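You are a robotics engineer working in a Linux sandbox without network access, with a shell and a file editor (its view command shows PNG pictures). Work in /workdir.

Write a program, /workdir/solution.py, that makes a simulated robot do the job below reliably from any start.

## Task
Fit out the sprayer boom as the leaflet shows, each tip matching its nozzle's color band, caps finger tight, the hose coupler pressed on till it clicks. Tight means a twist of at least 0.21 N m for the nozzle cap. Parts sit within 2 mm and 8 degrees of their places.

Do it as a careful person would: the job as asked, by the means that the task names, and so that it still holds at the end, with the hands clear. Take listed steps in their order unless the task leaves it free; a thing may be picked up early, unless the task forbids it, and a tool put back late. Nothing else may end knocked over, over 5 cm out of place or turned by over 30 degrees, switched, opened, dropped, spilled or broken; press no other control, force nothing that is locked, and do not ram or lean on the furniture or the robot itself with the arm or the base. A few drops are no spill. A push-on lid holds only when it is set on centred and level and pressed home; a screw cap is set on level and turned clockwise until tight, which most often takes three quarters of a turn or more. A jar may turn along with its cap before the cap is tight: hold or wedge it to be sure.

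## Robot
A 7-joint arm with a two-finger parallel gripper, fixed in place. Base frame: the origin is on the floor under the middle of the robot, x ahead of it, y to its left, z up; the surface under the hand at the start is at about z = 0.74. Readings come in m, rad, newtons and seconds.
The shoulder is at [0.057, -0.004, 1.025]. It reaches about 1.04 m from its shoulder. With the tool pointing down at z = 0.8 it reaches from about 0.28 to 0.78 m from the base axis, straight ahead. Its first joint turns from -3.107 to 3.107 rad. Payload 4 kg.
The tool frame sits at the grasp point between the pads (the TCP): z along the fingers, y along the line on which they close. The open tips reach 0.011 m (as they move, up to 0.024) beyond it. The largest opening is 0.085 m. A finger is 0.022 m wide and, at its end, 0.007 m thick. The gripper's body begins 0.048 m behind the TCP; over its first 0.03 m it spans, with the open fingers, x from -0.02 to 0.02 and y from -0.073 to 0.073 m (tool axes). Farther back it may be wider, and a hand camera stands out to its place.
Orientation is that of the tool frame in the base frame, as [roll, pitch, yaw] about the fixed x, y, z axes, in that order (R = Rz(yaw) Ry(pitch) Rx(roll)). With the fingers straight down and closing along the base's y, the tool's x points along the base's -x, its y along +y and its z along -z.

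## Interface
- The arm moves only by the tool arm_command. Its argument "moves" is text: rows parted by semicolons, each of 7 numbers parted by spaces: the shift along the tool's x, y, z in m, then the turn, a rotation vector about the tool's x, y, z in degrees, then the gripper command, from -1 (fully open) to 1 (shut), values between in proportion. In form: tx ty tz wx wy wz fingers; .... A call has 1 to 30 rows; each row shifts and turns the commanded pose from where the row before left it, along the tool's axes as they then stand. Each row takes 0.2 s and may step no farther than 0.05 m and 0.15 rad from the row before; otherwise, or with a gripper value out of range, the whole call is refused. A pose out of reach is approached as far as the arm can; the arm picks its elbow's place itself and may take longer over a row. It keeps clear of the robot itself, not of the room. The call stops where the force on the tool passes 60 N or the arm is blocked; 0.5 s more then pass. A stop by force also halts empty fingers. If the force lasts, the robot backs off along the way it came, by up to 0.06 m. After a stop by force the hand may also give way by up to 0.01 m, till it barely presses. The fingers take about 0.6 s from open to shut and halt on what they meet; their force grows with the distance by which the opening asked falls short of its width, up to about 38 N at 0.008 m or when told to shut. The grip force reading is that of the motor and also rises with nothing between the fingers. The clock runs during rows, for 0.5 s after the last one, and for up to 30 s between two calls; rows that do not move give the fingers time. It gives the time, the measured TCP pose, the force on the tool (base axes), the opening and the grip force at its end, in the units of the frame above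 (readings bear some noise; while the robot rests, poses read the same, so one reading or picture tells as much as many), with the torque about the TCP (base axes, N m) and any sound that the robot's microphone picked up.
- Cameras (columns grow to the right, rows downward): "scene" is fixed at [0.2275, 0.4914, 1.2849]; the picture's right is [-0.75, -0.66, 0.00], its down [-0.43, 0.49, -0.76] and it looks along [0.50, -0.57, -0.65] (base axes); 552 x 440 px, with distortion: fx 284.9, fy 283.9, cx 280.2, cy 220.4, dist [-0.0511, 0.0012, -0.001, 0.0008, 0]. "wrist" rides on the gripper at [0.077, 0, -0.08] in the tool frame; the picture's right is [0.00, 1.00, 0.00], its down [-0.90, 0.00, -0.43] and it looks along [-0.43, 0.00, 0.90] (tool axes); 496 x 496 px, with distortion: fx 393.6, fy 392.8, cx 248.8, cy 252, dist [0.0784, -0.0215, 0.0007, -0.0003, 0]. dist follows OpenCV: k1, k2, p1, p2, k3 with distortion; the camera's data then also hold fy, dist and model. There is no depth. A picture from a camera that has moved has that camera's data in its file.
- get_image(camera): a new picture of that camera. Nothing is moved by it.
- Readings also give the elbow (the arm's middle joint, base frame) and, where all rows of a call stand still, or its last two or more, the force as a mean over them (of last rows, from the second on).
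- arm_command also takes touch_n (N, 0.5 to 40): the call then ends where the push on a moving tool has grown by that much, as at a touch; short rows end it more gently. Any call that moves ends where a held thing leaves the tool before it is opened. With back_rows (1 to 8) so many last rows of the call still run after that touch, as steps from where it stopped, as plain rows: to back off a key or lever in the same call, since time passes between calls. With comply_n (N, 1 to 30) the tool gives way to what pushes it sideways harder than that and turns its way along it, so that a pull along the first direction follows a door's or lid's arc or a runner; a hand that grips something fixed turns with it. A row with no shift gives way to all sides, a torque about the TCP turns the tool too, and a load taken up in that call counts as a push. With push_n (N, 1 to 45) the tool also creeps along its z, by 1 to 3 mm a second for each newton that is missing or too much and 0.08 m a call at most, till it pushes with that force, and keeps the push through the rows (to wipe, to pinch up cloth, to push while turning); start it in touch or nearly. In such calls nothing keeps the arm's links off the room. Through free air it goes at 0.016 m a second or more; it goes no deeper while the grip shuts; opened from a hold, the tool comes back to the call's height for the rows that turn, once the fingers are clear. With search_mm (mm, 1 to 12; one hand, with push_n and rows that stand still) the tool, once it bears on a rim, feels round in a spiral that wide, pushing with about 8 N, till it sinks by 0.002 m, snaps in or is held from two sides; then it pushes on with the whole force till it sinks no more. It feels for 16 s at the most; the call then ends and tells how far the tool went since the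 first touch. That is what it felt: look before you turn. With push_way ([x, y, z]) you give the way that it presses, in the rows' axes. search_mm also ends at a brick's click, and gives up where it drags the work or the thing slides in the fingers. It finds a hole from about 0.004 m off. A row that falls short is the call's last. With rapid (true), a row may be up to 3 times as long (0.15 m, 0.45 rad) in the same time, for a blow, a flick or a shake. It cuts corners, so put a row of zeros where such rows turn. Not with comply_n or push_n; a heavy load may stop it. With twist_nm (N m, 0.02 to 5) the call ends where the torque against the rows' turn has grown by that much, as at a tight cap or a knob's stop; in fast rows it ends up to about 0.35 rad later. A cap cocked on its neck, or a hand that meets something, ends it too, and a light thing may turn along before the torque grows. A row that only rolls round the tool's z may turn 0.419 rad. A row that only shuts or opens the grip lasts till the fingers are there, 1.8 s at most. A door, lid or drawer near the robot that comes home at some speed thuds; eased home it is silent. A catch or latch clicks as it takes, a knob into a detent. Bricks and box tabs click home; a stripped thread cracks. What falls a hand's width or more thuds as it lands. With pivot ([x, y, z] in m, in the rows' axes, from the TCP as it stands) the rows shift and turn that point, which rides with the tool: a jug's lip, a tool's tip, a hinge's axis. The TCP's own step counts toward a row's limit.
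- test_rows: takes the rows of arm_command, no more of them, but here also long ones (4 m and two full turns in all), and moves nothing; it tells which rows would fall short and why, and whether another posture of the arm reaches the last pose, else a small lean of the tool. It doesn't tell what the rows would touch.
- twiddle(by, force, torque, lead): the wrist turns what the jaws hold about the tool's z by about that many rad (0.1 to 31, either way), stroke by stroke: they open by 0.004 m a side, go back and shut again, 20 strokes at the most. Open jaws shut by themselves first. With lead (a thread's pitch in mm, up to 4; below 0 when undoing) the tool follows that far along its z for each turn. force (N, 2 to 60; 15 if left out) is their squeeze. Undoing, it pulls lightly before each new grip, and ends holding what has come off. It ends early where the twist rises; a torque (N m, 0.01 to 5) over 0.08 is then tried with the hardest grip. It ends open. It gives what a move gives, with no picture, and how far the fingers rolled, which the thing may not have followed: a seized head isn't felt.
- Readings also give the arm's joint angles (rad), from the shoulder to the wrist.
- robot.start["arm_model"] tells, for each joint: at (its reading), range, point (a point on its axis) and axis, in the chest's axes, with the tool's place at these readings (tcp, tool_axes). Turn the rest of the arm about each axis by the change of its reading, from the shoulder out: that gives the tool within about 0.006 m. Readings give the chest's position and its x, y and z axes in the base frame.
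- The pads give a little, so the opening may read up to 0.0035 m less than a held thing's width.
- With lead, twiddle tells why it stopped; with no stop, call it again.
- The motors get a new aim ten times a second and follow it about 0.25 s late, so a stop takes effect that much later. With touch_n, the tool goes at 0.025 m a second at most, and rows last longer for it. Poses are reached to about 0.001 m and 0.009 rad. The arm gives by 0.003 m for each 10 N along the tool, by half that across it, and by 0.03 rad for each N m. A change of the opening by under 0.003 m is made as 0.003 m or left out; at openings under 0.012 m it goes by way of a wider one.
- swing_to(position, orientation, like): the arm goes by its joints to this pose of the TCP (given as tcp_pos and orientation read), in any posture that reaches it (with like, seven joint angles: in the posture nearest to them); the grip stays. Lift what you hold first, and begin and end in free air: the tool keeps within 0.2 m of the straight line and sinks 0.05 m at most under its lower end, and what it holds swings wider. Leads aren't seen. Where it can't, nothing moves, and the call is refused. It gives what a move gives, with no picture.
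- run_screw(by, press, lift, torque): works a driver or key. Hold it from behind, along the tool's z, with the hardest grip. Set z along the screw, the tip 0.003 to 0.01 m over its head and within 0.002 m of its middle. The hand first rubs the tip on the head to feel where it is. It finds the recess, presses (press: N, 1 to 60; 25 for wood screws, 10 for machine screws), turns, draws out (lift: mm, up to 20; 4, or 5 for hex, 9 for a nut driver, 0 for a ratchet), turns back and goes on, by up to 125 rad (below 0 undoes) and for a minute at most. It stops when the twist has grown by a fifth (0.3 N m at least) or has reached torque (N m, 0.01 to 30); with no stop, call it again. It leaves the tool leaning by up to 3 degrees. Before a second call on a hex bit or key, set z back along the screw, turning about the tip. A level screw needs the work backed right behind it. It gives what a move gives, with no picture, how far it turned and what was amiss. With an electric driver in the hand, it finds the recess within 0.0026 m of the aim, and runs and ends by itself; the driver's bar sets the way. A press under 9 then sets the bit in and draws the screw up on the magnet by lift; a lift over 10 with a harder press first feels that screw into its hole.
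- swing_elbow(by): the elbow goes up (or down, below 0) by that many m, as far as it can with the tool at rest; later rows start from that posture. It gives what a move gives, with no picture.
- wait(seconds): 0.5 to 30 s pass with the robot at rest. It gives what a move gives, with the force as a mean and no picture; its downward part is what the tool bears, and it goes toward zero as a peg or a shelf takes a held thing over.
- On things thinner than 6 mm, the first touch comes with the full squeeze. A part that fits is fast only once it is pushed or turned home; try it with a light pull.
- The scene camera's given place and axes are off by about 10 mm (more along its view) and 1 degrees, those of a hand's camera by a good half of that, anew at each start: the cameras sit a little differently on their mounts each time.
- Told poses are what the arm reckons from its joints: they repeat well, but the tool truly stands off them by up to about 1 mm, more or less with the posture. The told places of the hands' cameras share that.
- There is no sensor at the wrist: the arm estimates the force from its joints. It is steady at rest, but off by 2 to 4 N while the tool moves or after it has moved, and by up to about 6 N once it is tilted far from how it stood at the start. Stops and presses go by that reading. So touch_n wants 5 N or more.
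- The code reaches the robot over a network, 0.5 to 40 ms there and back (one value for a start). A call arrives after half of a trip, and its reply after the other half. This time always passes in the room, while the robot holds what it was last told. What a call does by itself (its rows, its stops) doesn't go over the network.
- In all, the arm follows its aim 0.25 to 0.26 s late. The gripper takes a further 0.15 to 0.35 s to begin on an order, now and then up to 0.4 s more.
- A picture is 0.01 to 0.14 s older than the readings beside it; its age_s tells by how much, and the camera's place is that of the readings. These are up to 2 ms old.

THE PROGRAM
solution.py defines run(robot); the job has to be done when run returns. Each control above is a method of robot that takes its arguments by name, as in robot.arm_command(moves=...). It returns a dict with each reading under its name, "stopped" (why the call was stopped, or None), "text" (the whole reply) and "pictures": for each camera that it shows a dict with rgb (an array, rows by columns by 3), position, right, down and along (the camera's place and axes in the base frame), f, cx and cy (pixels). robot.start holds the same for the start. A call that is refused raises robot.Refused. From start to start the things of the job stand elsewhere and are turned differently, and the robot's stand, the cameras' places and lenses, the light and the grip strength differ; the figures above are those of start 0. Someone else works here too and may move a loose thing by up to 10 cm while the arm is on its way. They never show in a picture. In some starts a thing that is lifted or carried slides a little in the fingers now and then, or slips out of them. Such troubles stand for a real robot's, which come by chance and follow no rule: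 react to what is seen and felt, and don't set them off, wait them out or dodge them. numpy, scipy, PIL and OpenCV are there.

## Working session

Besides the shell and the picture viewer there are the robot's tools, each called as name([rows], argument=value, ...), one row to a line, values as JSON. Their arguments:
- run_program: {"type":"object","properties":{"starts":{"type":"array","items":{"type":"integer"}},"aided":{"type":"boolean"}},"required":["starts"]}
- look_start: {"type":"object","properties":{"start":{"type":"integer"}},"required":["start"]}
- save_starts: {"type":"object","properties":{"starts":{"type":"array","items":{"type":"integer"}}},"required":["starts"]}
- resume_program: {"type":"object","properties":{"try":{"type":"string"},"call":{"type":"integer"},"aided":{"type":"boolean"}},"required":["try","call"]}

Start 0 reads:
t: 0.0
tcp_pos: [0.4556, 0.0584, 1.0945]
orientation: [-3.141, 0.0, 3.141]
contact_force: [0.0, 0.0, 0.0]
moment: [0.0, 0.0, 0.0]
opening: 0.0852
finger_force: 0.1
joint angles: [-0.702, 0.632, -1.562, 1.436, 0.635, 1.674, 2.356]
elbow: [0.239, -0.1662, 1.3681]
chest position: [0.0001, -0.0, 1.0247]
chest axes: [[1.0, 0.0004, 0.0], [-0.0004, 1.0, 0.0], [0.0, 0.0, 1.0]]
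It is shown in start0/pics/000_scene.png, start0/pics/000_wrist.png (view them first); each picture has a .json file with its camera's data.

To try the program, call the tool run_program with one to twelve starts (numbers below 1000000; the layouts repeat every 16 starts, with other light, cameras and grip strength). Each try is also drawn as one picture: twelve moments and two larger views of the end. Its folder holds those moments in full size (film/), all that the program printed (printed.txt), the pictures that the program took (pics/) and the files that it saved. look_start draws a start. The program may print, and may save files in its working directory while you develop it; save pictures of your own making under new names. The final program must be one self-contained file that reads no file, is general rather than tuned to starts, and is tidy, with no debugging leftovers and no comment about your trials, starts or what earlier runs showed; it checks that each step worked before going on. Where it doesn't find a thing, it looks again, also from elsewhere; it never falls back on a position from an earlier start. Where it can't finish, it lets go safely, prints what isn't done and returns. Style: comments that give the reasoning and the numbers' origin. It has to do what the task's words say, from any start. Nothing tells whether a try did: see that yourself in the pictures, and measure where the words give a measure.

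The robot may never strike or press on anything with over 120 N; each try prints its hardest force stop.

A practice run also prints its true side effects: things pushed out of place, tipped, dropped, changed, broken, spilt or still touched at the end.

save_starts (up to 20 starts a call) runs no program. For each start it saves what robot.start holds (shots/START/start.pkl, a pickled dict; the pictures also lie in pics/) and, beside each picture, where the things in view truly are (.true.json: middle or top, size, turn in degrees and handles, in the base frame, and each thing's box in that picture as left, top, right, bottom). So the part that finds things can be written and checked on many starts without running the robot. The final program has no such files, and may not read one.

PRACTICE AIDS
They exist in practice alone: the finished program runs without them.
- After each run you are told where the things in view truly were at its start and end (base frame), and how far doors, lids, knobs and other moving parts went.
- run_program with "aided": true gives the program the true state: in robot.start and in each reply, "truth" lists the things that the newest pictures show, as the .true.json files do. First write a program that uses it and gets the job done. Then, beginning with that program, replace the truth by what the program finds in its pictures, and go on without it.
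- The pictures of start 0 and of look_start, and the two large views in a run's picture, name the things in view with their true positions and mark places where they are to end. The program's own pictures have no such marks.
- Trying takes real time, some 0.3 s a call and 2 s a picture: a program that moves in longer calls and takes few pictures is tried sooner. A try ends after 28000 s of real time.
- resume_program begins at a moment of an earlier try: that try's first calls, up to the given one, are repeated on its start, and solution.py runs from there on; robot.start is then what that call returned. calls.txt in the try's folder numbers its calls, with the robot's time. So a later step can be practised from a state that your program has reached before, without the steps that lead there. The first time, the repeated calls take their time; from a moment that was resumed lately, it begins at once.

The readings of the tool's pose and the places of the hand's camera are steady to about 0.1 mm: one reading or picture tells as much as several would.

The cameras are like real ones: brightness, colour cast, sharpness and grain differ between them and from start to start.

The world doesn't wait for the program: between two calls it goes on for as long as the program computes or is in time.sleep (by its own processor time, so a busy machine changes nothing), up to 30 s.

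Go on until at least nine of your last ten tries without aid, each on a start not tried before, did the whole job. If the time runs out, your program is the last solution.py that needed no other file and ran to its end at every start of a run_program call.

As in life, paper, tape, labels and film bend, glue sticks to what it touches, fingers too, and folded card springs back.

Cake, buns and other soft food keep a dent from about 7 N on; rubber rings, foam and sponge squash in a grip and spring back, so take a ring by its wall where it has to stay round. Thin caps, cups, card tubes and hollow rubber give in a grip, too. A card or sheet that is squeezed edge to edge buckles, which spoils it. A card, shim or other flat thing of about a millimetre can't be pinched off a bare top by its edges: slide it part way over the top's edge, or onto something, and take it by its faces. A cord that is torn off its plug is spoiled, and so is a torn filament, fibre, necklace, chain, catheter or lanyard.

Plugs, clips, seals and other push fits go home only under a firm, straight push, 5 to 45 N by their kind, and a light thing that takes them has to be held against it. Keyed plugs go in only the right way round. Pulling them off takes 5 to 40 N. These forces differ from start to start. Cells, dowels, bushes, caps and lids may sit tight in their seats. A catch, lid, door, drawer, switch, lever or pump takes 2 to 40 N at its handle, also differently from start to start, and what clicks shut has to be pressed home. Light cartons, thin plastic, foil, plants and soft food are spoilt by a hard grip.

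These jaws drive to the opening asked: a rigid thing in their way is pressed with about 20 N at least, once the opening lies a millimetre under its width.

```bash
cd /workdir; ls -laR . | head -50; cat start0/pics/*.json; nproc; free -g
```

```text
.:
total 16
drwxr-xr-x  4 agent agent 4096 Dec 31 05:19 .
drwxr-xr-x 22 root  root  4096 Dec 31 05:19 ..
drwxr-xr-x  2 agent agent 4096 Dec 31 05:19 pics
drwxr-xr-x  3 agent agent 4096 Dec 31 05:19 start0

./pics:
total 8
drwxr-xr-x 2 agent agent 4096 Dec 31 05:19 .
drwxr-xr-x 4 agent agent 4096 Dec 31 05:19 ..

./start0:
total 12
drwxr-xr-x 3 agent agent 4096 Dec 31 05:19 .
drwxr-xr-x 4 agent agent 4096 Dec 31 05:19 ..
drwxr-xr-x 2 agent agent 4096 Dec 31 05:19 pics

./start0/pics:
total 792
drwxr-xr-x 2 agent agent   4096 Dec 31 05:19 .
drwxr-xr-x 3 agent agent   4096 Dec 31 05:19 ..
-rw-r--r-- 1 agent agent    274 Jan  1  1970 000_scene.json
-rw-r--r-- 1 agent agent 395003 Jan  1  1970 000_scene.png
-rw-r--r-- 1 agent agent    276 Jan  1  1970 000_wrist.json
-rw-r--r-- 1 agent agent 396459 Jan  1  1970 000_wrist.png
{"position": [0.2275, 0.4914, 1.2849], "right": [-0.7513, -0.66, 0.0], "down": [-0.4322, 0.492, -0.7557], "along": [0.4987, -0.5678, -0.6549], "f": 284.9, "cx": 280.2, "cy": 220.4, "fy": 283.9, "dist": [-0.0511, 0.0012, -0.001, 0.0008, 0], "model": "radial", "age_s": 0.072}{"position": [0.3793, 0.0577, 1.1737], "right": [0.0021, 1.0, -0.0003], "down": [0.9027, -0.0019, 0.4304], "along": [0.4304, -0.0012, -0.9027], "f": 393.6, "cx": 248.8, "cy": 252.0, "fy": 392.8, "dist": [0.0784, -0.0215, 0.0007, -0.0003, 0], "model": "radial", "age_s": 0.026}2
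               total        used        free      shared  buff/cache   available
Mem:               3           0           3           0           0           3
Swap:              0           0           0
```

View /workdir/start0/pics/000_scene.png

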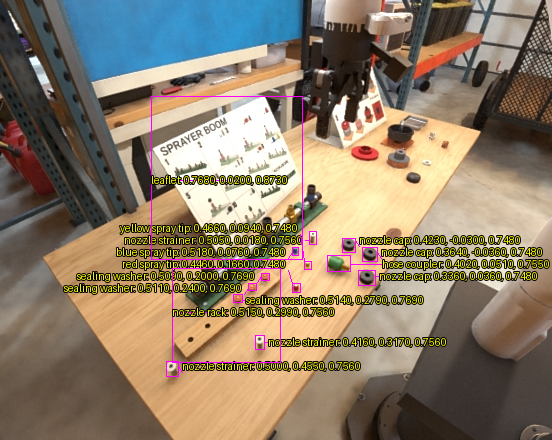

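View /workdir/start0/pics/000_wrist.png

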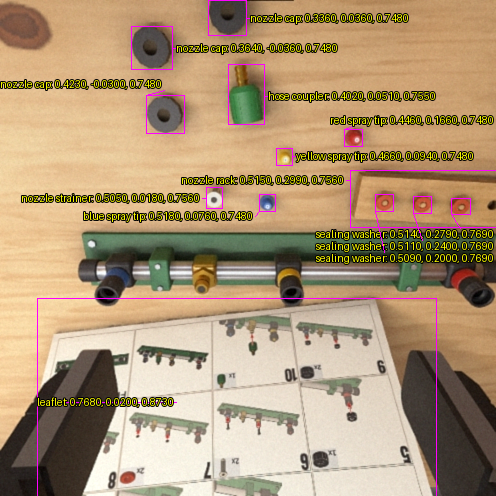

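save_starts(starts=[0,1,2,3,4,5,6,7,8,9,10,11,12,13,14,15])

```text
shots/0: start.pkl, pics/000_scene.true.json, pics/000_wrist.true.json
shots/1: start.pkl, pics/000_scene.true.json, pics/000_wrist.true.json
shots/2: start.pkl, pics/000_scene.true.json, pics/000_wrist.true.json
shots/3: start.pkl, pics/000_scene.true.json, pics/000_wrist.true.json
shots/4: start.pkl, pics/000_scene.true.json, pics/000_wrist.true.json
shots/5: start.pkl, pics/000_scene.true.json, pics/000_wrist.true.json
shots/6: start.pkl, pics/000_scene.true.json, pics/000_wrist.true.json
shots/7: start.pkl, pics/000_scene.true.json, pics/000_wrist.true.json
shots/8: start.pkl, pics/000_scene.true.json, pics/000_wrist.true.json
shots/9: start.pkl, pics/000_scene.true.json, pics/000_wrist.true.json
shots/10: start.pkl, pics/000_scene.true.json, pics/000_wrist.true.json
shots/11: start.pkl, pics/000_scene.true.json, pics/000_wrist.true.json
shots/12: start.pkl, pics/000_scene.true.json, pics/000_wrist.true.json
shots/13: start.pkl, pics/000_scene.true.json, pics/000_wrist.true.json
shots/14: start.pkl, pics/000_scene.true.json, pics/000_wrist.true.json
shots/15: start.pkl, pics/000_scene.true.json, pics/000_wrist.true.json
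```

```bash
cd /workdir; ls -R shots | head -30; cat shots/0/pics/*.true.json; python3 -c "
import pickle;d=pickle.load(open('shots/0/start.pkl','rb'))
for k,v in d.items():
    if k!='pictures': print(k,v)
print({k:{a:b for a,b in v.items() if a!='rgb'} for k,v in d['pictures'].items()})
"; python3 -V; pip list 2>/dev/null
```

```text
shots:
0
1
10
11
12
13
14
15
2
3
4
5
6
7
8
9

shots/0:
pics
start.pkl

shots/0/pics:
000_scene.json
000_scene.png
000_scene.true.json
000_wrist.json
000_wrist.png
000_wrist.true.json

{"time_s": 0.0, "things": [{"name": "nozzle strainer", "centre": [0.416, 0.317, 0.756], "size": [0.017, 0.017, 0.032], "yaw": -97.0, "tilt": 0, "foot_top_z": [0.74, 0.772], "box": [255, 335, 264, 349]}, {"name": "sealing washer", "centre": [0.514, 0.279, 0.769], "size": [0.018, 0.018, 0.004], "yaw": -94.0, "tilt": 0, "foot_top_z": [0.767, 0.771], "box": [233, 294, 242, 302]}, {"name": "red spray tip", "centre": [0.446, 0.166, 0.748], "size": [0.018, 0.018, 0.016], "yaw": 163.0, "tilt": 0, "foot_top_z": [0.74, 0.756], "box": [292, 283, 300, 292]}, {"name": "nozzle strainer", "centre": [0.505, 0.018, 0.756], "size": [0.017, 0.017, 0.032], "yaw": -42.0, "tilt": 0, "foot_top_z": [0.74, 0.772], "box": [309, 231, 316, 244]}, {"name": "sealing washer", "centre": [0.511, 0.24, 0.769], "size": [0.018, 0.018, 0.004], "yaw": -94.0, "tilt": 0, "foot_top_z": [0.767, 0.771], "box": [248, 283, 256, 290]}, {"name": "yellow spray tip", "centre": [0.466, 0.094, 0.748], "size": [0.018, 0.018, 0.016], "yaw": -65.0, "tilt": 0, "foot_top_z": [0.74, 0.756], "box": [304, 261, 311, 269]}, {"name": "nozzle strainer", "centre": [0.5, 0.455, 0.756], "size": [0.017, 0.017, 0.032], "yaw": -38.0, "tilt": 0, "foot_top_z": [0.74, 0.772], "box": [166, 361, 178, 376]}, {"name": "sealing washer",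 "centre": [0.509, 0.2, 0.769], "size": [0.018, 0.018, 0.004], "yaw": -94.0, "tilt": 0, "foot_top_z": [0.767, 0.771], "box": [261, 273, 269, 280]}, {"name": "blue spray tip", "centre": [0.518, 0.076, 0.748], "size": [0.018, 0.018, 0.016], "yaw": 118.0, "tilt": 0, "foot_top_z": [0.74, 0.756], "box": [292, 247, 298, 255]}, {"name": "nozzle cap", "centre": [0.423, -0.03, 0.748], "size": [0.033, 0.033, 0.016], "yaw": -149.0, "tilt": 0, "foot_top_z": [0.74, 0.756], "box": [342, 238, 355, 252]}, {"name": "nozzle cap", "centre": [0.336, 0.036, 0.748], "size": [0.033, 0.033, 0.016], "yaw": 30.0, "tilt": 0, "foot_top_z": [0.74, 0.756], "box": [358, 270, 375, 285]}, {"name": "nozzle cap", "centre": [0.364, -0.036, 0.748], "size": [0.033, 0.033, 0.016], "yaw": -162.0, "tilt": 0, "foot_top_z": [0.74, 0.756], "box": [362, 247, 377, 261]}, {"name": "hose coupler", "centre": [0.402, 0.051, 0.755], "size": [0.031, 0.031, 0.05], "yaw": -171.0, "tilt": 90, "foot_top_z": [0.74, 0.771], "box": [327, 255, 350, 271]}, {"name": "leaflet", "centre": [0.768, 0.02, 0.873], "size": [0.42, 0.193, 0.265], "yaw": -82.0, "tilt": 0, "foot_top_z": [0.74, 1.005], "box": [151, 96, 302, 259]}, {"name": "nozzle rack", "centre": [0.515, 0.299, 0.756], "size": [0.25, 0.048, 0.032], "yaw": -94.0, "tilt": 0, "foot_top_z": [0.74, 0.772], "box": [172, 268, 280, 362]}]}{"time_s": 0.0, "things": [{"name": "nozzle strainer", "centre": [0.416, 0.317, 0.756], "size": [0.017, 0.017, 0.032], "yaw": -97.0, "tilt": 0, "foot_top_z": [0.74, 0.772]}, {"name": "sealing washer", "centre": [0.514, 0.279, 0.769], "size": [0.018, 0.018, 0.004], "yaw": -94.0, "tilt": 0, "foot_top_z": [0.767, 0.771], "box": [451, 198, 470, 214]}, {"name": "red spray tip", "centre": [0.446, 0.166, 0.748], "size": [0.018, 0.018, 0.016], "yaw": 163.0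, "tilt": 0, "foot_top_z": [0.74, 0.756], "box": [344, 129, 362, 146]}, {"name": "nozzle strainer", "centre": [0.505, 0.018, 0.756], "size": [0.017, 0.017, 0.032], "yaw": -42.0, "tilt": 0, "foot_top_z": [0.74, 0.772], "box": [206, 187, 222, 208]}, {"name": "sealing washer", "centre": [0.511, 0.24, 0.769], "size": [0.018, 0.018, 0.004], "yaw": -94.0, "tilt": 0, "foot_top_z": [0.767, 0.771], "box": [413, 196, 431, 213]}, {"name": "yellow spray tip", "centre": [0.466, 0.094, 0.748], "size": [0.018, 0.018, 0.016], "yaw": -65.0, "tilt": 0, "foot_top_z": [0.74, 0.756], "box": [276, 148, 292, 165]}, {"name": "nozzle strainer", "centre": [0.5, 0.455, 0.756], "size": [0.017, 0.017, 0.032], "yaw": -38.0, "tilt": 0, "foot_top_z": [0.74, 0.772]}, {"name": "sealing washer", "centre": [0.509, 0.2, 0.769], "size": [0.018, 0.018, 0.004], "yaw": -94.0, "tilt": 0, "foot_top_z": [0.767, 0.771], "box": [375, 194, 393, 211]}, {"name": "blue spray tip", "centre": [0.518, 0.076, 0.748], "size": [0.018, 0.018, 0.016], "yaw": 118.0, "tilt": 0, "foot_top_z": [0.74, 0.756], "box": [259, 194, 275, 211]}, {"name": "nozzle cap", "centre": [0.423, -0.03, 0.748], "size": [0.033, 0.033, 0.016], "yaw": -149.0, "tilt": 0, "foot_top_z": [0.74, 0.756], "box": [146, 95, 184, 133]}, {"name": "nozzle cap", "centre": [0.336, 0.036, 0.748], "size": [0.033, 0.033, 0.016], "yaw": 30.0, "tilt": 0, "foot_top_z": [0.74, 0.756], "box": [208, 0, 246, 35]}, {"name": "nozzle cap", "centre": [0.364, -0.036, 0.748], "size": [0.033, 0.033, 0.016], "yaw": -162.0, "tilt": 0, "foot_top_z": [0.74, 0.756], "box": [131, 26, 172, 69]}, {"name": "hose coupler", "centre": [0.402, 0.051, 0.755], "size": [0.031, 0.031, 0.05], "yaw": -171.0, "tilt": 90, "foot_top_z": [0.74, 0.771], "box": [228, 64, 264, 124]}, {"name": "leaflet", "centre":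 [0.768, 0.02, 0.873], "size": [0.42, 0.193, 0.265], "yaw": -82.0, "tilt": 0, "foot_top_z": [0.74, 1.005], "box": [37, 298, 436, 508]}, {"name": "nozzle rack", "centre": [0.515, 0.299, 0.756], "size": [0.25, 0.048, 0.032], "yaw": -94.0, "tilt": 0, "foot_top_z": [0.74, 0.772], "box": [350, 170, 502, 227]}]}stopped None
text t: 0.0
tcp_pos: [0.4556, 0.0584, 1.0945]
orientation: [-3.141, 0.0, 3.141]
contact_force: [0.0, 0.0, 0.0]
moment: [0.0, 0.0, 0.0]
opening: 0.0852
finger_force: 0.1
joint angles: [-0.702, 0.632, -1.562, 1.436, 0.635, 1.674, 2.356]
elbow: [0.239, -0.1662, 1.3681]
chest position: [0.0001, -0.0, 1.0247]
chest axes: [[1.0, 0.0004, 0.0], [-0.0004, 1.0, 0.0], [0.0, 0.0, 1.0]]
t 0.0
tcp_pos [0.4556, 0.0584, 1.0945]
orientation [-3.141, 0.0, 3.141]
contact_force [0.0, 0.0, 0.0]
moment [0.0, 0.0, 0.0]
opening 0.0852
finger_force 0.1
joint angles [-0.702, 0.632, -1.562, 1.436, 0.635, 1.674, 2.356]
elbow [0.239, -0.1662, 1.3681]
chest position [0.0001, -0.0, 1.0247]
chest axes [[1.0, 0.0004, 0.0], [-0.0004, 1.0, 0.0], [0.0, 0.0, 1.0]]
arm_model {'at': [-0.70092, 0.63216, -1.56207, 1.4371, 0.63617, 1.67325, 2.35707], 'range': [[-3.05433, 3.05433], [-2.19911, 2.19911], [-3.05433, 3.05433], [0.03491, 2.53073], [-3.05433, 3.05433], [-2.04204, 2.04204], [-3.05433, 3.05433]], 'point': [[0.06, 0.0, -0.1284], [0.0565, -0.0041, 0.0], [0.1474, -0.0892, 0.1697], [0.2385, -0.166, 0.3432], [0.3815, -0.0163, 0.3683], [0.4561, 0.0582, 0.3792], [0.4559, 0.0583, 0.2117]], 'axis': [[0.0, 0.0, 1.0], [0.645, 0.7642, 0.0], [-0.4516, 0.3811, -0.8067], [-0.6108, 0.527, 0.5909], [-0.7047, -0.7021, -0.1024], [-0.7058, 0.7084, -0.0001], [-0.0001, 0.0, 1.0]], 'slides': [False, False, False, False, False, False, False], 'tcp': [0.456, 0.0583, 0.0696], 'tool_axes': [[-1.0, 0.001, -0.0001], [0.001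, 1.0, 0.0], [0.0001, 0.0, -1.0]]}
{'scene': {'position': array([0.2275, 0.4914, 1.2849]), 'right': array([-0.7513, -0.66  ,  0.    ]), 'down': array([-0.4322,  0.492 , -0.7557]), 'along': array([ 0.4987, -0.5678, -0.6549]), 'f': 284.9, 'cx': 280.2, 'cy': 220.4, 'fy': 283.9, 'dist': array([-0.0511,  0.0012, -0.001 ,  0.0008,  0.    ]), 'model': 'radial', 'age_s': 0.072}, 'wrist': {'position': array([0.3793, 0.0577, 1.1737]), 'right': array([ 2.1e-03,  1.0e+00, -3.0e-04]), 'down': array([ 0.9027, -0.0019,  0.4304]), 'along': array([ 0.4304, -0.0012, -0.9027]), 'f': 393.6, 'cx': 248.8, 'cy': 252.0, 'fy': 392.8, 'dist': array([ 0.0784, -0.0215,  0.0007, -0.0003,  0.    ]), 'model': 'radial', 'age_s': 0.026}}
Python 3.13.15
```

```bash
cd /workdir; mkdir -p v; cat > mont.py <<'E'
import sys
from PIL import Image, ImageDraw
def mont(files,out,cols=3,scale=1.0):
    ims=[Image.open(f).convert('RGB') for f in files]
    ims=[i.resize((int(i.width*scale),int(i.height*scale)),Image.LANCZOS) for i in ims]
    w=max(i.width for i in ims);h=max(i.height for i in ims)
    rows=(len(ims)+cols-1)//cols
    M=Image.new('RGB',(w*cols,h*rows))
    for k,i in enumerate(ims):
        M.paste(i,(k%cols*w,k//cols*h))
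        ImageDraw.Draw(M).text((k%cols*w+3,k//cols*h+3),files[k][-40:],fill=(0,255,255))
    M.save(out)
if __name__=='__main__':
    mont(sys.argv[4:],sys.argv[1],int(sys.argv[2]),float(sys.argv[3]))
E
python3 mont.py v/a.png 3 1 shots/{0,1,2,3,4,5}/pics/000_scene.png
python3 mont.py v/b.png 3 1 shots/{0,1,2,3,4,5}/pics/000_wrist.png
python3 - <<'E'
import json,pickle
for s in range(16):
    d=pickle.load(open(f'shots/{s}/start.pkl','rb'))
    print(s,d['tcp_pos'],d['orientation'],d['chest position'],d['pictures']['scene']['position'],d['pictures']['wrist']['rgb'].shape,d['pictures']['wrist']['f'],d['pictures']['wrist']['position'],d['pictures']['wrist']['along'])
E
```

```text
0 [0.4556, 0.0584, 1.0945] [-3.141, 0.0, 3.141] [0.0001, -0.0, 1.0247] [0.2275 0.4914 1.2849] (496, 496, 3) 393.6 [0.3793 0.0577 1.1737] [ 0.4304 -0.0012 -0.9027]
1 [0.0017, -0.3762, 1.1057] [-3.141, 0.0, 3.14] [-0.0001, 0.0001, 1.0246] [0.3981 0.6372 1.4486] (496, 496, 3) 393.6 [-0.0766 -0.3758  1.1846] [ 0.4302 -0.0013 -0.9028]
2 [0.455, 0.0662, 1.0661] [3.142, 0.0, -3.14] [0.0, -0.0, 1.0247] [0.229  0.6418 1.286 ] (496, 496, 3) 393.6 [0.3788 0.0651 1.1448] [ 4.307e-01  5.000e-04 -9.025e-01]
3 [0.4585, -0.0275, 1.0363] [3.141, 0.0, 3.142] [0.0001, 0.0001, 1.0247] [0.0542 0.6377 1.2872] (496, 496, 3) 393.6 [ 0.3809 -0.0265  1.1153] [ 4.293e-01 -8.000e-04 -9.031e-01]
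4 [0.3771, -0.2941, 1.0225] [-3.141, 0.0, -3.139] [-0.0002, -0.0001, 1.025] [0.22   0.6391 1.446 ] (496, 496, 3) 393.6 [ 0.3008 -0.2938  1.1018] [ 0.4304  0.     -0.9027]
5 [0.4641, -0.05, 1.0171] [-3.141, 0.0, -3.14] [0.0003, 0.0001, 1.0249] [0.0601 0.4911 1.2879] (496, 496, 3) 393.6 [ 0.3861 -0.0504  1.096 ] [ 4.309e-01  6.000e-04 -9.024e-01]
6 [0.421, -0.2103, 1.1177] [-3.141, 0.0, -3.14] [0.0001, -0.0001, 1.0247] [0.3986 0.6394 1.2841] (496, 496, 3) 393.6 [ 0.3436 -0.2114  1.1968] [ 4.307e-01  8.000e-04 -9.025e-01]
7 [0.4599, -0.0171, 1.0827] [-3.14, 0.002, 3.141] [-0.0, 0.0001, 1.0247] [0.2285 0.6407 1.2867] (496, 496, 3) 393.6 [ 0.3824 -0.0181  1.1614] [ 0.4325 -0.0014 -0.9016]
8 [0.5429, -0.022, 1.0162] [3.141, 0.002, -3.14] [-0.0, 0.0, 1.0247] [0.4091 0.6438 1.2861] (496, 496, 3) 393.6 [ 0.4674 -0.0213  1.095 ] [ 4.304e-01  1.000e-04 -9.026e-01]
9 [0.1714, 0.4268, 1.0271] [-3.141, 0.0, -3.14] [0.0, 0.0001, 1.0247] [0.2219 0.6455 1.4406] (496, 496, 3) 393.6 [0.0951 0.4275 1.1064] [ 0.4291 -0.     -0.9033]
10 [0.3263, 0.3242, 1.0288] [-3.141, 0.0, -3.142] [-0.0001, -0.0002, 1.0249] [ 0.0594 -0.64    1.4484] (496, 496, 3) 393.6 [0.2495 0.3254 1.108 ] [ 0.4295 -0.0019 -0.9031]
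11 [0.2948, 0.3519, 1.1007] [-3.142, -0.002, 3.141] [-0.0001, -0.0, 1.0247] [0.3991 0.6392 1.2843] (496, 496, 3) 393.6 [0.2176 0.353  1.1799] [ 0.4293  0.0014 -0.9032]
12 [0.3414, -0.3083, 1.099] [-3.141, 0.0, 3.141] [0.0003, 0.0001, 1.0248] [ 0.2212 -0.4951  1.4422] (496, 496, 3) 393.6 [ 0.2641 -0.3093  1.178 ] [ 0.4327  0.     -0.9015]
13 [0.4497, 0.0946, 1.0798] [3.142, 0.0, -3.141] [0.0001, 0.0001, 1.0247] [0.2275 0.6445 1.4429] (496, 496, 3) 393.6 [0.372  0.0936 1.1591] [ 4.284e-01  5.000e-04 -9.036e-01]
14 [0.4696, -0.2738, 1.0243] [3.142, 0.002, 3.141] [-0.0001, -0.0, 1.0248] [0.0584 0.639  1.2889] (496, 496, 3) 393.6 [ 0.3918 -0.2727  1.103 ] [ 4.312e-01 -8.000e-04 -9.022e-01]
15 [0.4779, 0.099, 1.0902] [-3.142, 0.002, 3.14] [-0.0001, -0.0001, 1.0247] [ 0.2265 -0.4886  1.4473] (496, 496, 3) 393.6 [0.3997 0.0988 1.1687] [ 4.318e-01  8.000e-04 -9.019e-01]
```

View /workdir/v/a.png

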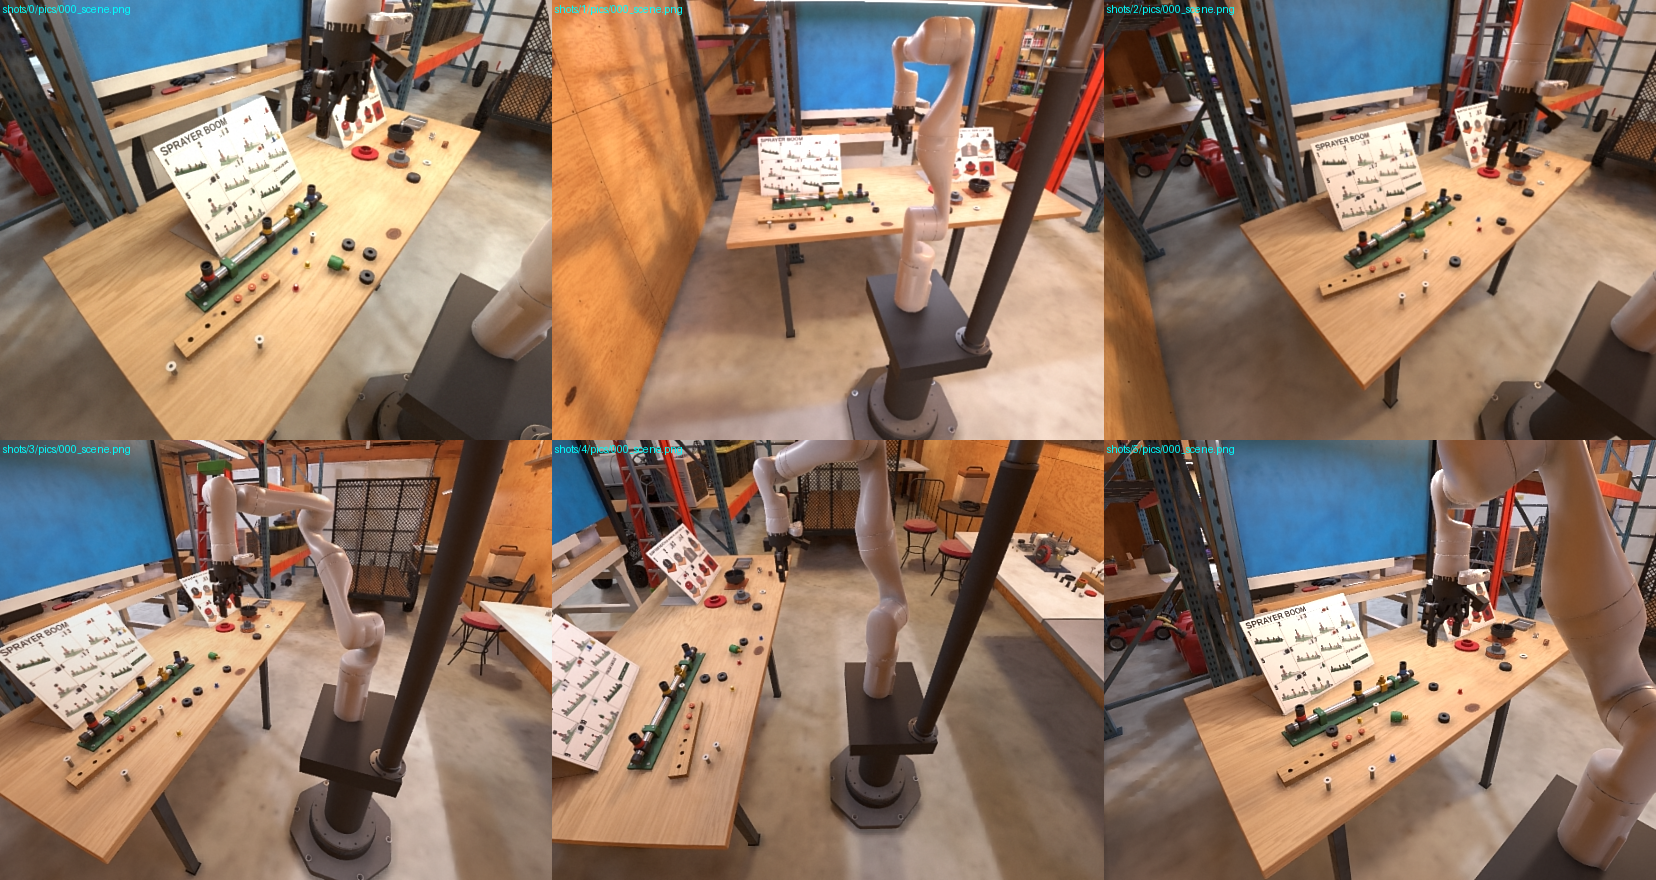

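View /workdir/v/b.png

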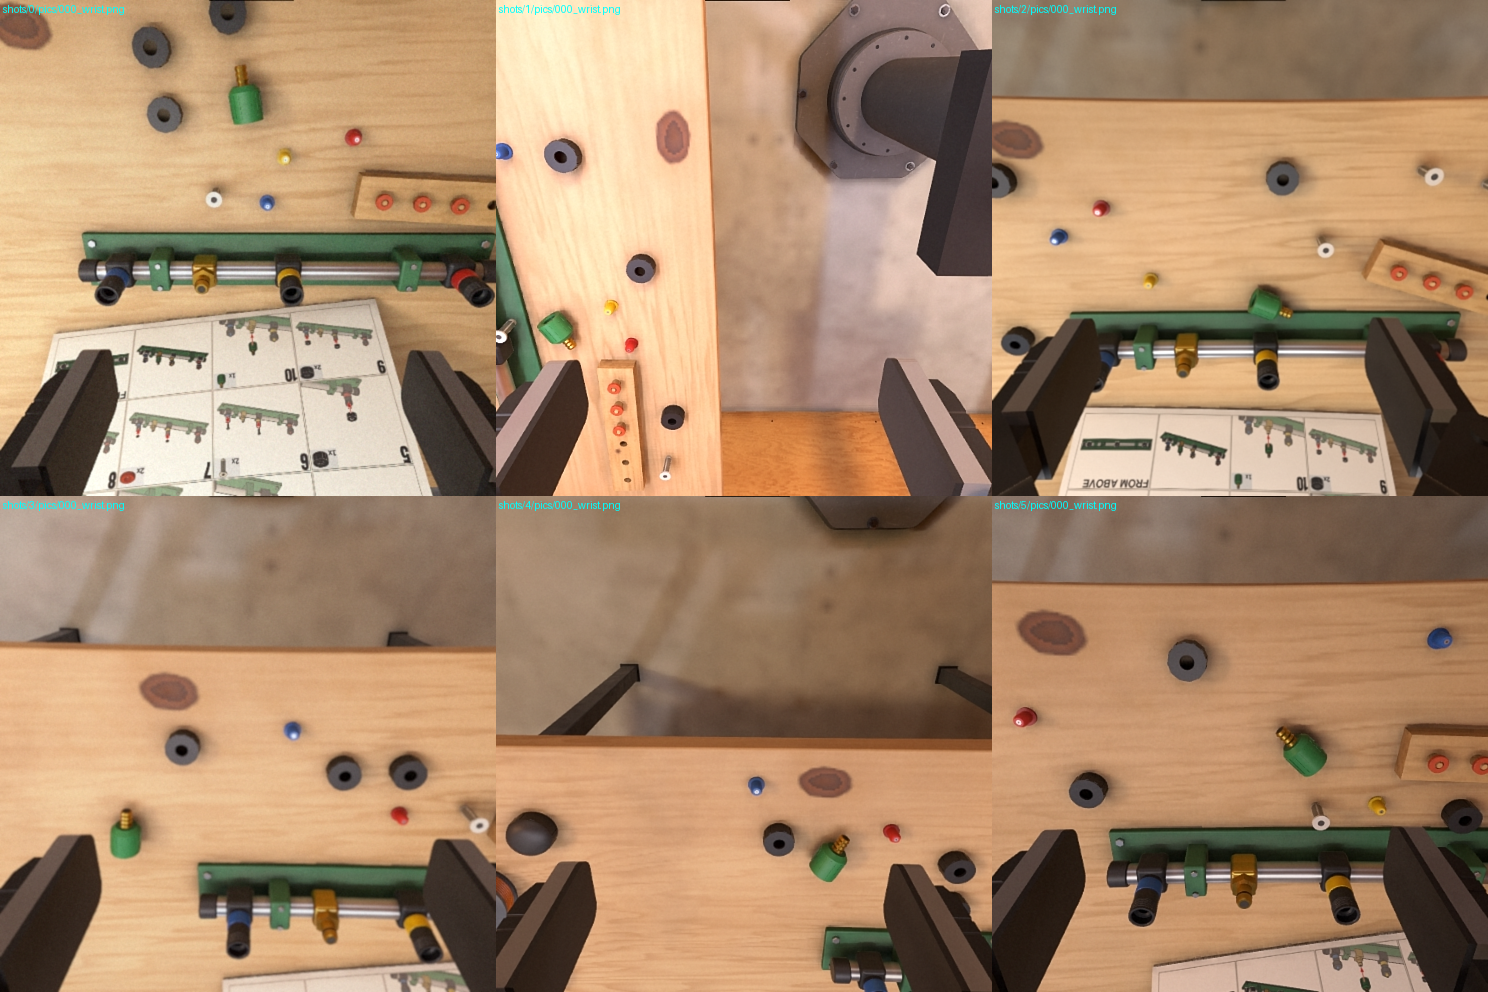

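```bash
cd /workdir; python3 mont.py v/a.png 4 0.8 shots/{6,7,8,9,10,11,12,13,14,15}/pics/000_scene.png
python3 - <<'E'
import json,pickle
for s in range(16):
    T={}
    for c in ['scene','wrist']:
        for t in json.load(open(f'shots/{s}/pics/000_{c}.true.json'))['things']:
            T[(t['name'],tuple(t['centre']))]=t
    print('---',s,len(T))
    o=[]
    for k in sorted(T):
        t=T[k]
        n=t['name'].replace('nozzle ','').replace(' spray tip','').replace('sealing ','').replace('hose ','')
        o.append(f"{n}({t['centre'][0]:.2f},{t['centre'][1]:.2f}"+(f",z{t['centre'][2]},y{t['yaw']:.0f},t{t['tilt']}" if n in('coupler','rack','leaflet') or t['tilt'] else '')+")")
    print(' '.join(o))
E
```

```text
--- 0 15
blue(0.52,0.08) coupler(0.40,0.05,z0.755,y-171,t90) leaflet(0.77,0.02,z0.873,y-82,t0) cap(0.34,0.04) cap(0.36,-0.04) cap(0.42,-0.03) rack(0.52,0.30,z0.756,y-94,t0) strainer(0.42,0.32) strainer(0.50,0.46) strainer(0.51,0.02) red(0.45,0.17) washer(0.51,0.20) washer(0.51,0.24) washer(0.51,0.28) yellow(0.47,0.09)
--- 1 12
blue(0.01,-0.63) coupler(0.24,-0.61,z0.755,y27,t90) cap(0.01,-0.57) cap(0.15,-0.50) cap(0.40,-0.48) strainer(0.22,-0.67) strainer(0.49,-0.49) red(0.27,-0.53) washer(0.32,-0.55) washer(0.36,-0.55) washer(0.40,-0.55) yellow(0.21,-0.55)
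--- 2 14
blue(0.55,-0.13) coupler(0.64,0.11,z0.755,y66,t90) cap(0.48,0.11) cap(0.49,-0.18) cap(0.69,-0.21) rack(0.62,0.34,z0.756,y-107,t0) strainer(0.48,0.26) strainer(0.49,0.33) strainer(0.56,0.16) red(0.52,-0.08) washer(0.59,0.25) washer(0.60,0.28) washer(0.61,0.32) yellow(0.61,-0.04)
--- 3 11
blue(0.54,0.01) coupler(0.65,-0.16,z0.755,y173,t90) cap(0.55,-0.10) cap(0.58,0.13) cap(0.58,0.07) strainer(0.54,0.42) strainer(0.63,0.20) strainer(0.72,0.44) red(0.63,0.13) washer(0.65,0.34) yellow(0.52,0.25)
--- 4 11
blue(0.50,-0.28) bump knob(0.56,-0.52) coupler(0.58,-0.20,z0.755,y155,t90) cap(0.57,-0.26) cap(0.60,-0.06) cap(0.66,-0.05) strainer(0.54,0.23) strainer(0.55,0.27) strainer(0.71,0.01) red(0.56,-0.13) yellow(0.55,0.00)
--- 5 14
blue(0.46,0.12) coupler(0.55,0.01,z0.755,y-136,t90) cap(0.47,-0.09) cap(0.60,-0.20) cap(0.64,0.18) rack(0.57,0.23,z0.756,y-92,t0) strainer(0.44,0.20) strainer(0.48,0.29) strainer(0.63,0.03) red(0.52,-0.25) washer(0.56,0.14) washer(0.56,0.17) washer(0.57,0.21) yellow(0.62,0.10)
--- 6 11
blue(0.45,0.08) bump knob(0.46,-0.37) coupler(0.49,-0.09,z0.755,y43,t90) cap(0.42,-0.01) cap(0.46,0.17) cap(0.59,-0.12) strainer(0.40,0.28) strainer(0.45,0.26) strainer(0.56,0.54) washer(0.52,0.34) washer(0.53,0.30)
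--- 7 14
blue(0.51,0.01) coupler(0.49,-0.08,z0.755,y98,t90) cap(0.55,0.02) cap(0.59,-0.07) cap(0.61,0.09) rack(0.51,0.24,z0.756,y-72,t0) strainer(0.60,0.43) strainer(0.60,0.33) strainer(0.72,0.45) red(0.54,-0.16) washer(0.51,0.22) washer(0.52,0.18) washer(0.54,0.15) yellow(0.51,-0.03)
--- 8 14
blue(0.58,0.45) bump knob(0.46,-0.32) coupler(0.54,0.10,z0.755,y-131,t90) cap(0.46,0.28) cap(0.50,-0.08) cap(0.55,-0.00) strainer(0.43,0.41) strainer(0.60,0.33) strainer(0.61,0.25) red(0.43,-0.01) washer(0.52,0.32) washer(0.52,0.36) washer(0.52,0.40) yellow(0.46,0.21)
--- 9 13
blue(0.66,0.23) coupler(0.36,0.32,z0.755,y-95,t90) cap(0.38,0.00) cap(0.45,0.09) cap(0.46,0.00) rack(0.46,0.38,z0.756,y-89,t0) strainer(0.39,0.45) strainer(0.49,0.14) strainer(0.52,0.49) washer(0.46,0.36) washer(0.47,0.28) washer(0.47,0.32) yellow(0.53,0.35)
--- 10 14
blue(0.53,0.34) coupler(0.49,-0.03,z0.755,y36,t90) cap(0.36,0.06) cap(0.44,-0.16) cap(0.61,-0.15) rack(0.47,0.27,z0.756,y-85,t0) strainer(0.35,0.25) strainer(0.37,0.19) strainer(0.67,0.41) red(0.36,-0.05) washer(0.48,0.25) washer(0.48,0.21) washer(0.48,0.17) yellow(0.49,0.08)
--- 11 13
blue(0.54,0.06) coupler(0.64,0.20,z0.755,y-95,t90) cap(0.51,0.13) cap(0.53,0.31) cap(0.67,-0.05) strainer(0.50,0.40) strainer(0.65,0.14) strainer(0.66,0.45) red(0.69,0.29) washer(0.63,0.37) washer(0.63,0.33) washer(0.64,0.29) yellow(0.55,-0.01)
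--- 12 14
blue(0.31,-0.34) coupler(0.08,-0.43,z0.755,y18,t90) cap(0.16,-0.50) cap(0.22,-0.36) cap(0.32,-0.54) rack(0.34,-0.47,z0.756,y179,t0) strainer(0.27,-0.57) strainer(0.27,-0.53) strainer(0.39,-0.39) red(0.23,-0.41) washer(0.24,-0.47) washer(0.28,-0.47) washer(0.32,-0.47) yellow(-0.04,-0.46)
--- 13 14
blue(0.59,0.02) coupler(0.62,-0.17,z0.755,y-94,t90) cap(0.53,-0.04) cap(0.60,-0.03) cap(0.63,0.21) rack(0.57,0.27,z0.756,y-90,t0) strainer(0.45,0.41) strainer(0.67,0.42) strainer(0.77,0.16) red(0.58,0.12) washer(0.57,0.17) washer(0.57,0.21) washer(0.57,0.25) yellow(0.47,0.19)
--- 14 15
blue(0.57,0.04) bump knob(0.51,-0.47) coupler(0.48,-0.05,z0.755,y9,t90) cap(0.48,-0.11) cap(0.51,0.02) cap(0.54,-0.05) strainer(0.46,0.31) strainer(0.62,-0.05) strainer(0.64,0.24) red(0.53,-0.26) washer(0.57,0.25) washer(0.57,0.21) washer(0.58,0.17) wound spool(0.60,-0.55) yellow(0.47,0.25)
--- 15 14
blue(0.60,0.03) coupler(0.62,-0.15,z0.755,y-23,t90) cap(0.47,0.26) cap(0.49,0.05) cap(0.60,0.12) rack(0.56,0.34,z0.756,y-93,t0) strainer(0.45,0.37) strainer(0.56,0.18) strainer(0.60,-0.02) red(0.49,-0.10) washer(0.55,0.24) washer(0.55,0.28) washer(0.55,0.33) yellow(0.57,0.07)
```

View /workdir/v/a.png

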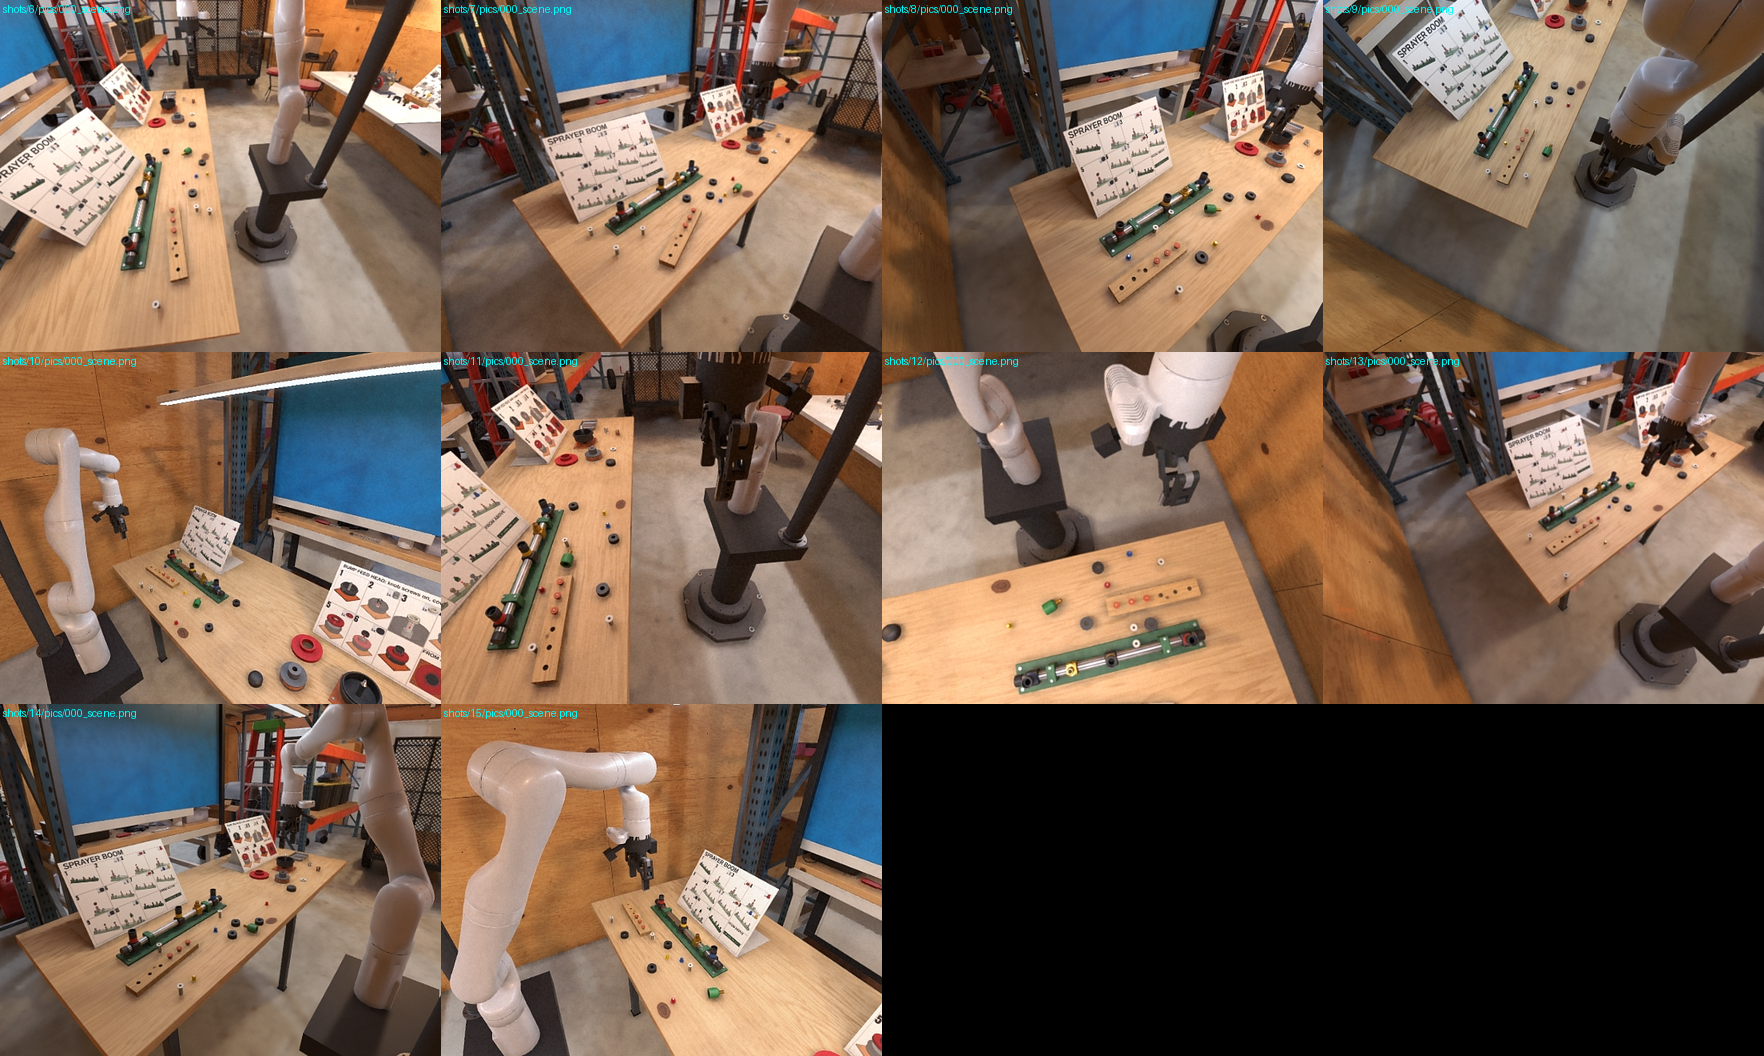

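```bash
cd /workdir; cat > solution.py <<'E'
import numpy as np, pickle
from scipy.spatial.transform import Rotation as Rot
def pose(r): return np.array(r['tcp_pos']), Rot.from_euler('xyz', r['orientation']).as_matrix()
def down(yaw, pitch=0):
    # yaw: heading in which the camera looks
    return Rot.from_euler('z',yaw,degrees=True).as_matrix()@Rot.from_euler('y',-pitch,degrees=True).as_matrix()@np.diag([-1.,1,-1])
class A:
    def __init__(s,robot): s.robot=robot; s.r=robot.start; s.g=-1; s.pics=[]
    def go(s,p,R,g=None,**kw):
        if g is not None: s.g=g
        p0,R0=pose(s.r); p=np.array(p)
        rv=Rot.from_matrix(R0.T@R).as_rotvec()
        n=int(max(1,np.ceil(np.linalg.norm(p-p0)/0.04),np.ceil(np.linalg.norm(rv)/0.14)))
        rows=[]
        for i in range(n):
            Ri=R0@Rot.from_rotvec(rv*i/n).as_matrix()
            rows.append(' '.join('%.6f'%v for v in [*(Ri.T@(p-p0)/n),*np.degrees(rv/n),s.g]))
        s.r=s.robot.arm_command(moves=';'.join(rows),**kw)
        q,Q=pose(s.r)
        print('go',p,'err',np.round((q-p)*1000,1),np.round(np.degrees(Rot.from_matrix(R.T@Q).as_rotvec()),2),s.r['stopped'],s.r['contact_force'],s.r['opening'],list(s.r.get('pictures',{})))
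    def pic(s):
        r=s.robot.get_image(camera='wrist'); s.pics.append((r['pictures']['wrist'],pose(s.r)))
        pickle.dump(s.pics,open('pics.pkl','wb'))
        return r
    def lookat(s,t,R,d):
        c=np.array(t)-d*(R@np.array([-0.43,0,0.903]))
        s.go(c-R@np.array([0.077,0,-0.08]),R); return s.pic()
def run(robot):
    a=A(robot)
    a.go([0.45,0.05,1.05],down(0)); print(a.r['text'])
    r=a.lookat([0.76,0.02,0.88],down(8,25),0.36); print(r['text'], r.keys())
    for dy in (0.11,0,-0.11):
        for dz in (0.03,-0.06):
            a.lookat([0.755-0.14*dy+dz*0.6,0.02+dy,0.88+dz],down(8,25),0.2)
    a.go([0.5,0.05,0.95],down(0))
    robot.get_image(camera='scene')
    a.lookat([0.51,0.24,0.769],down(0),0.16)
    a.lookat([0.51,0.24,0.769],down(0,30),0.18)
    a.go([0.48,0.2,0.86],down(0))
    a.lookat([0.505,0.04,0.76],down(0),0.17)
    a.lookat([0.505,0.04,0.76],down(0,30),0.19)
    a.go([0.45,0.05,0.87],down(0))
    a.lookat([0.40,0.02,0.76],down(0),0.17)
    a.go([0.5,0.05,0.92],down(0))
    a.lookat([0.6,0.11,0.82],down(0),0.16)
    a.lookat([0.6,0.0,0.82],down(0),0.16)
    a.lookat([0.6,0.05,0.81],down(0,35),0.2)
    robot.get_image(camera='scene')
E
```

```text
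(no output)
```

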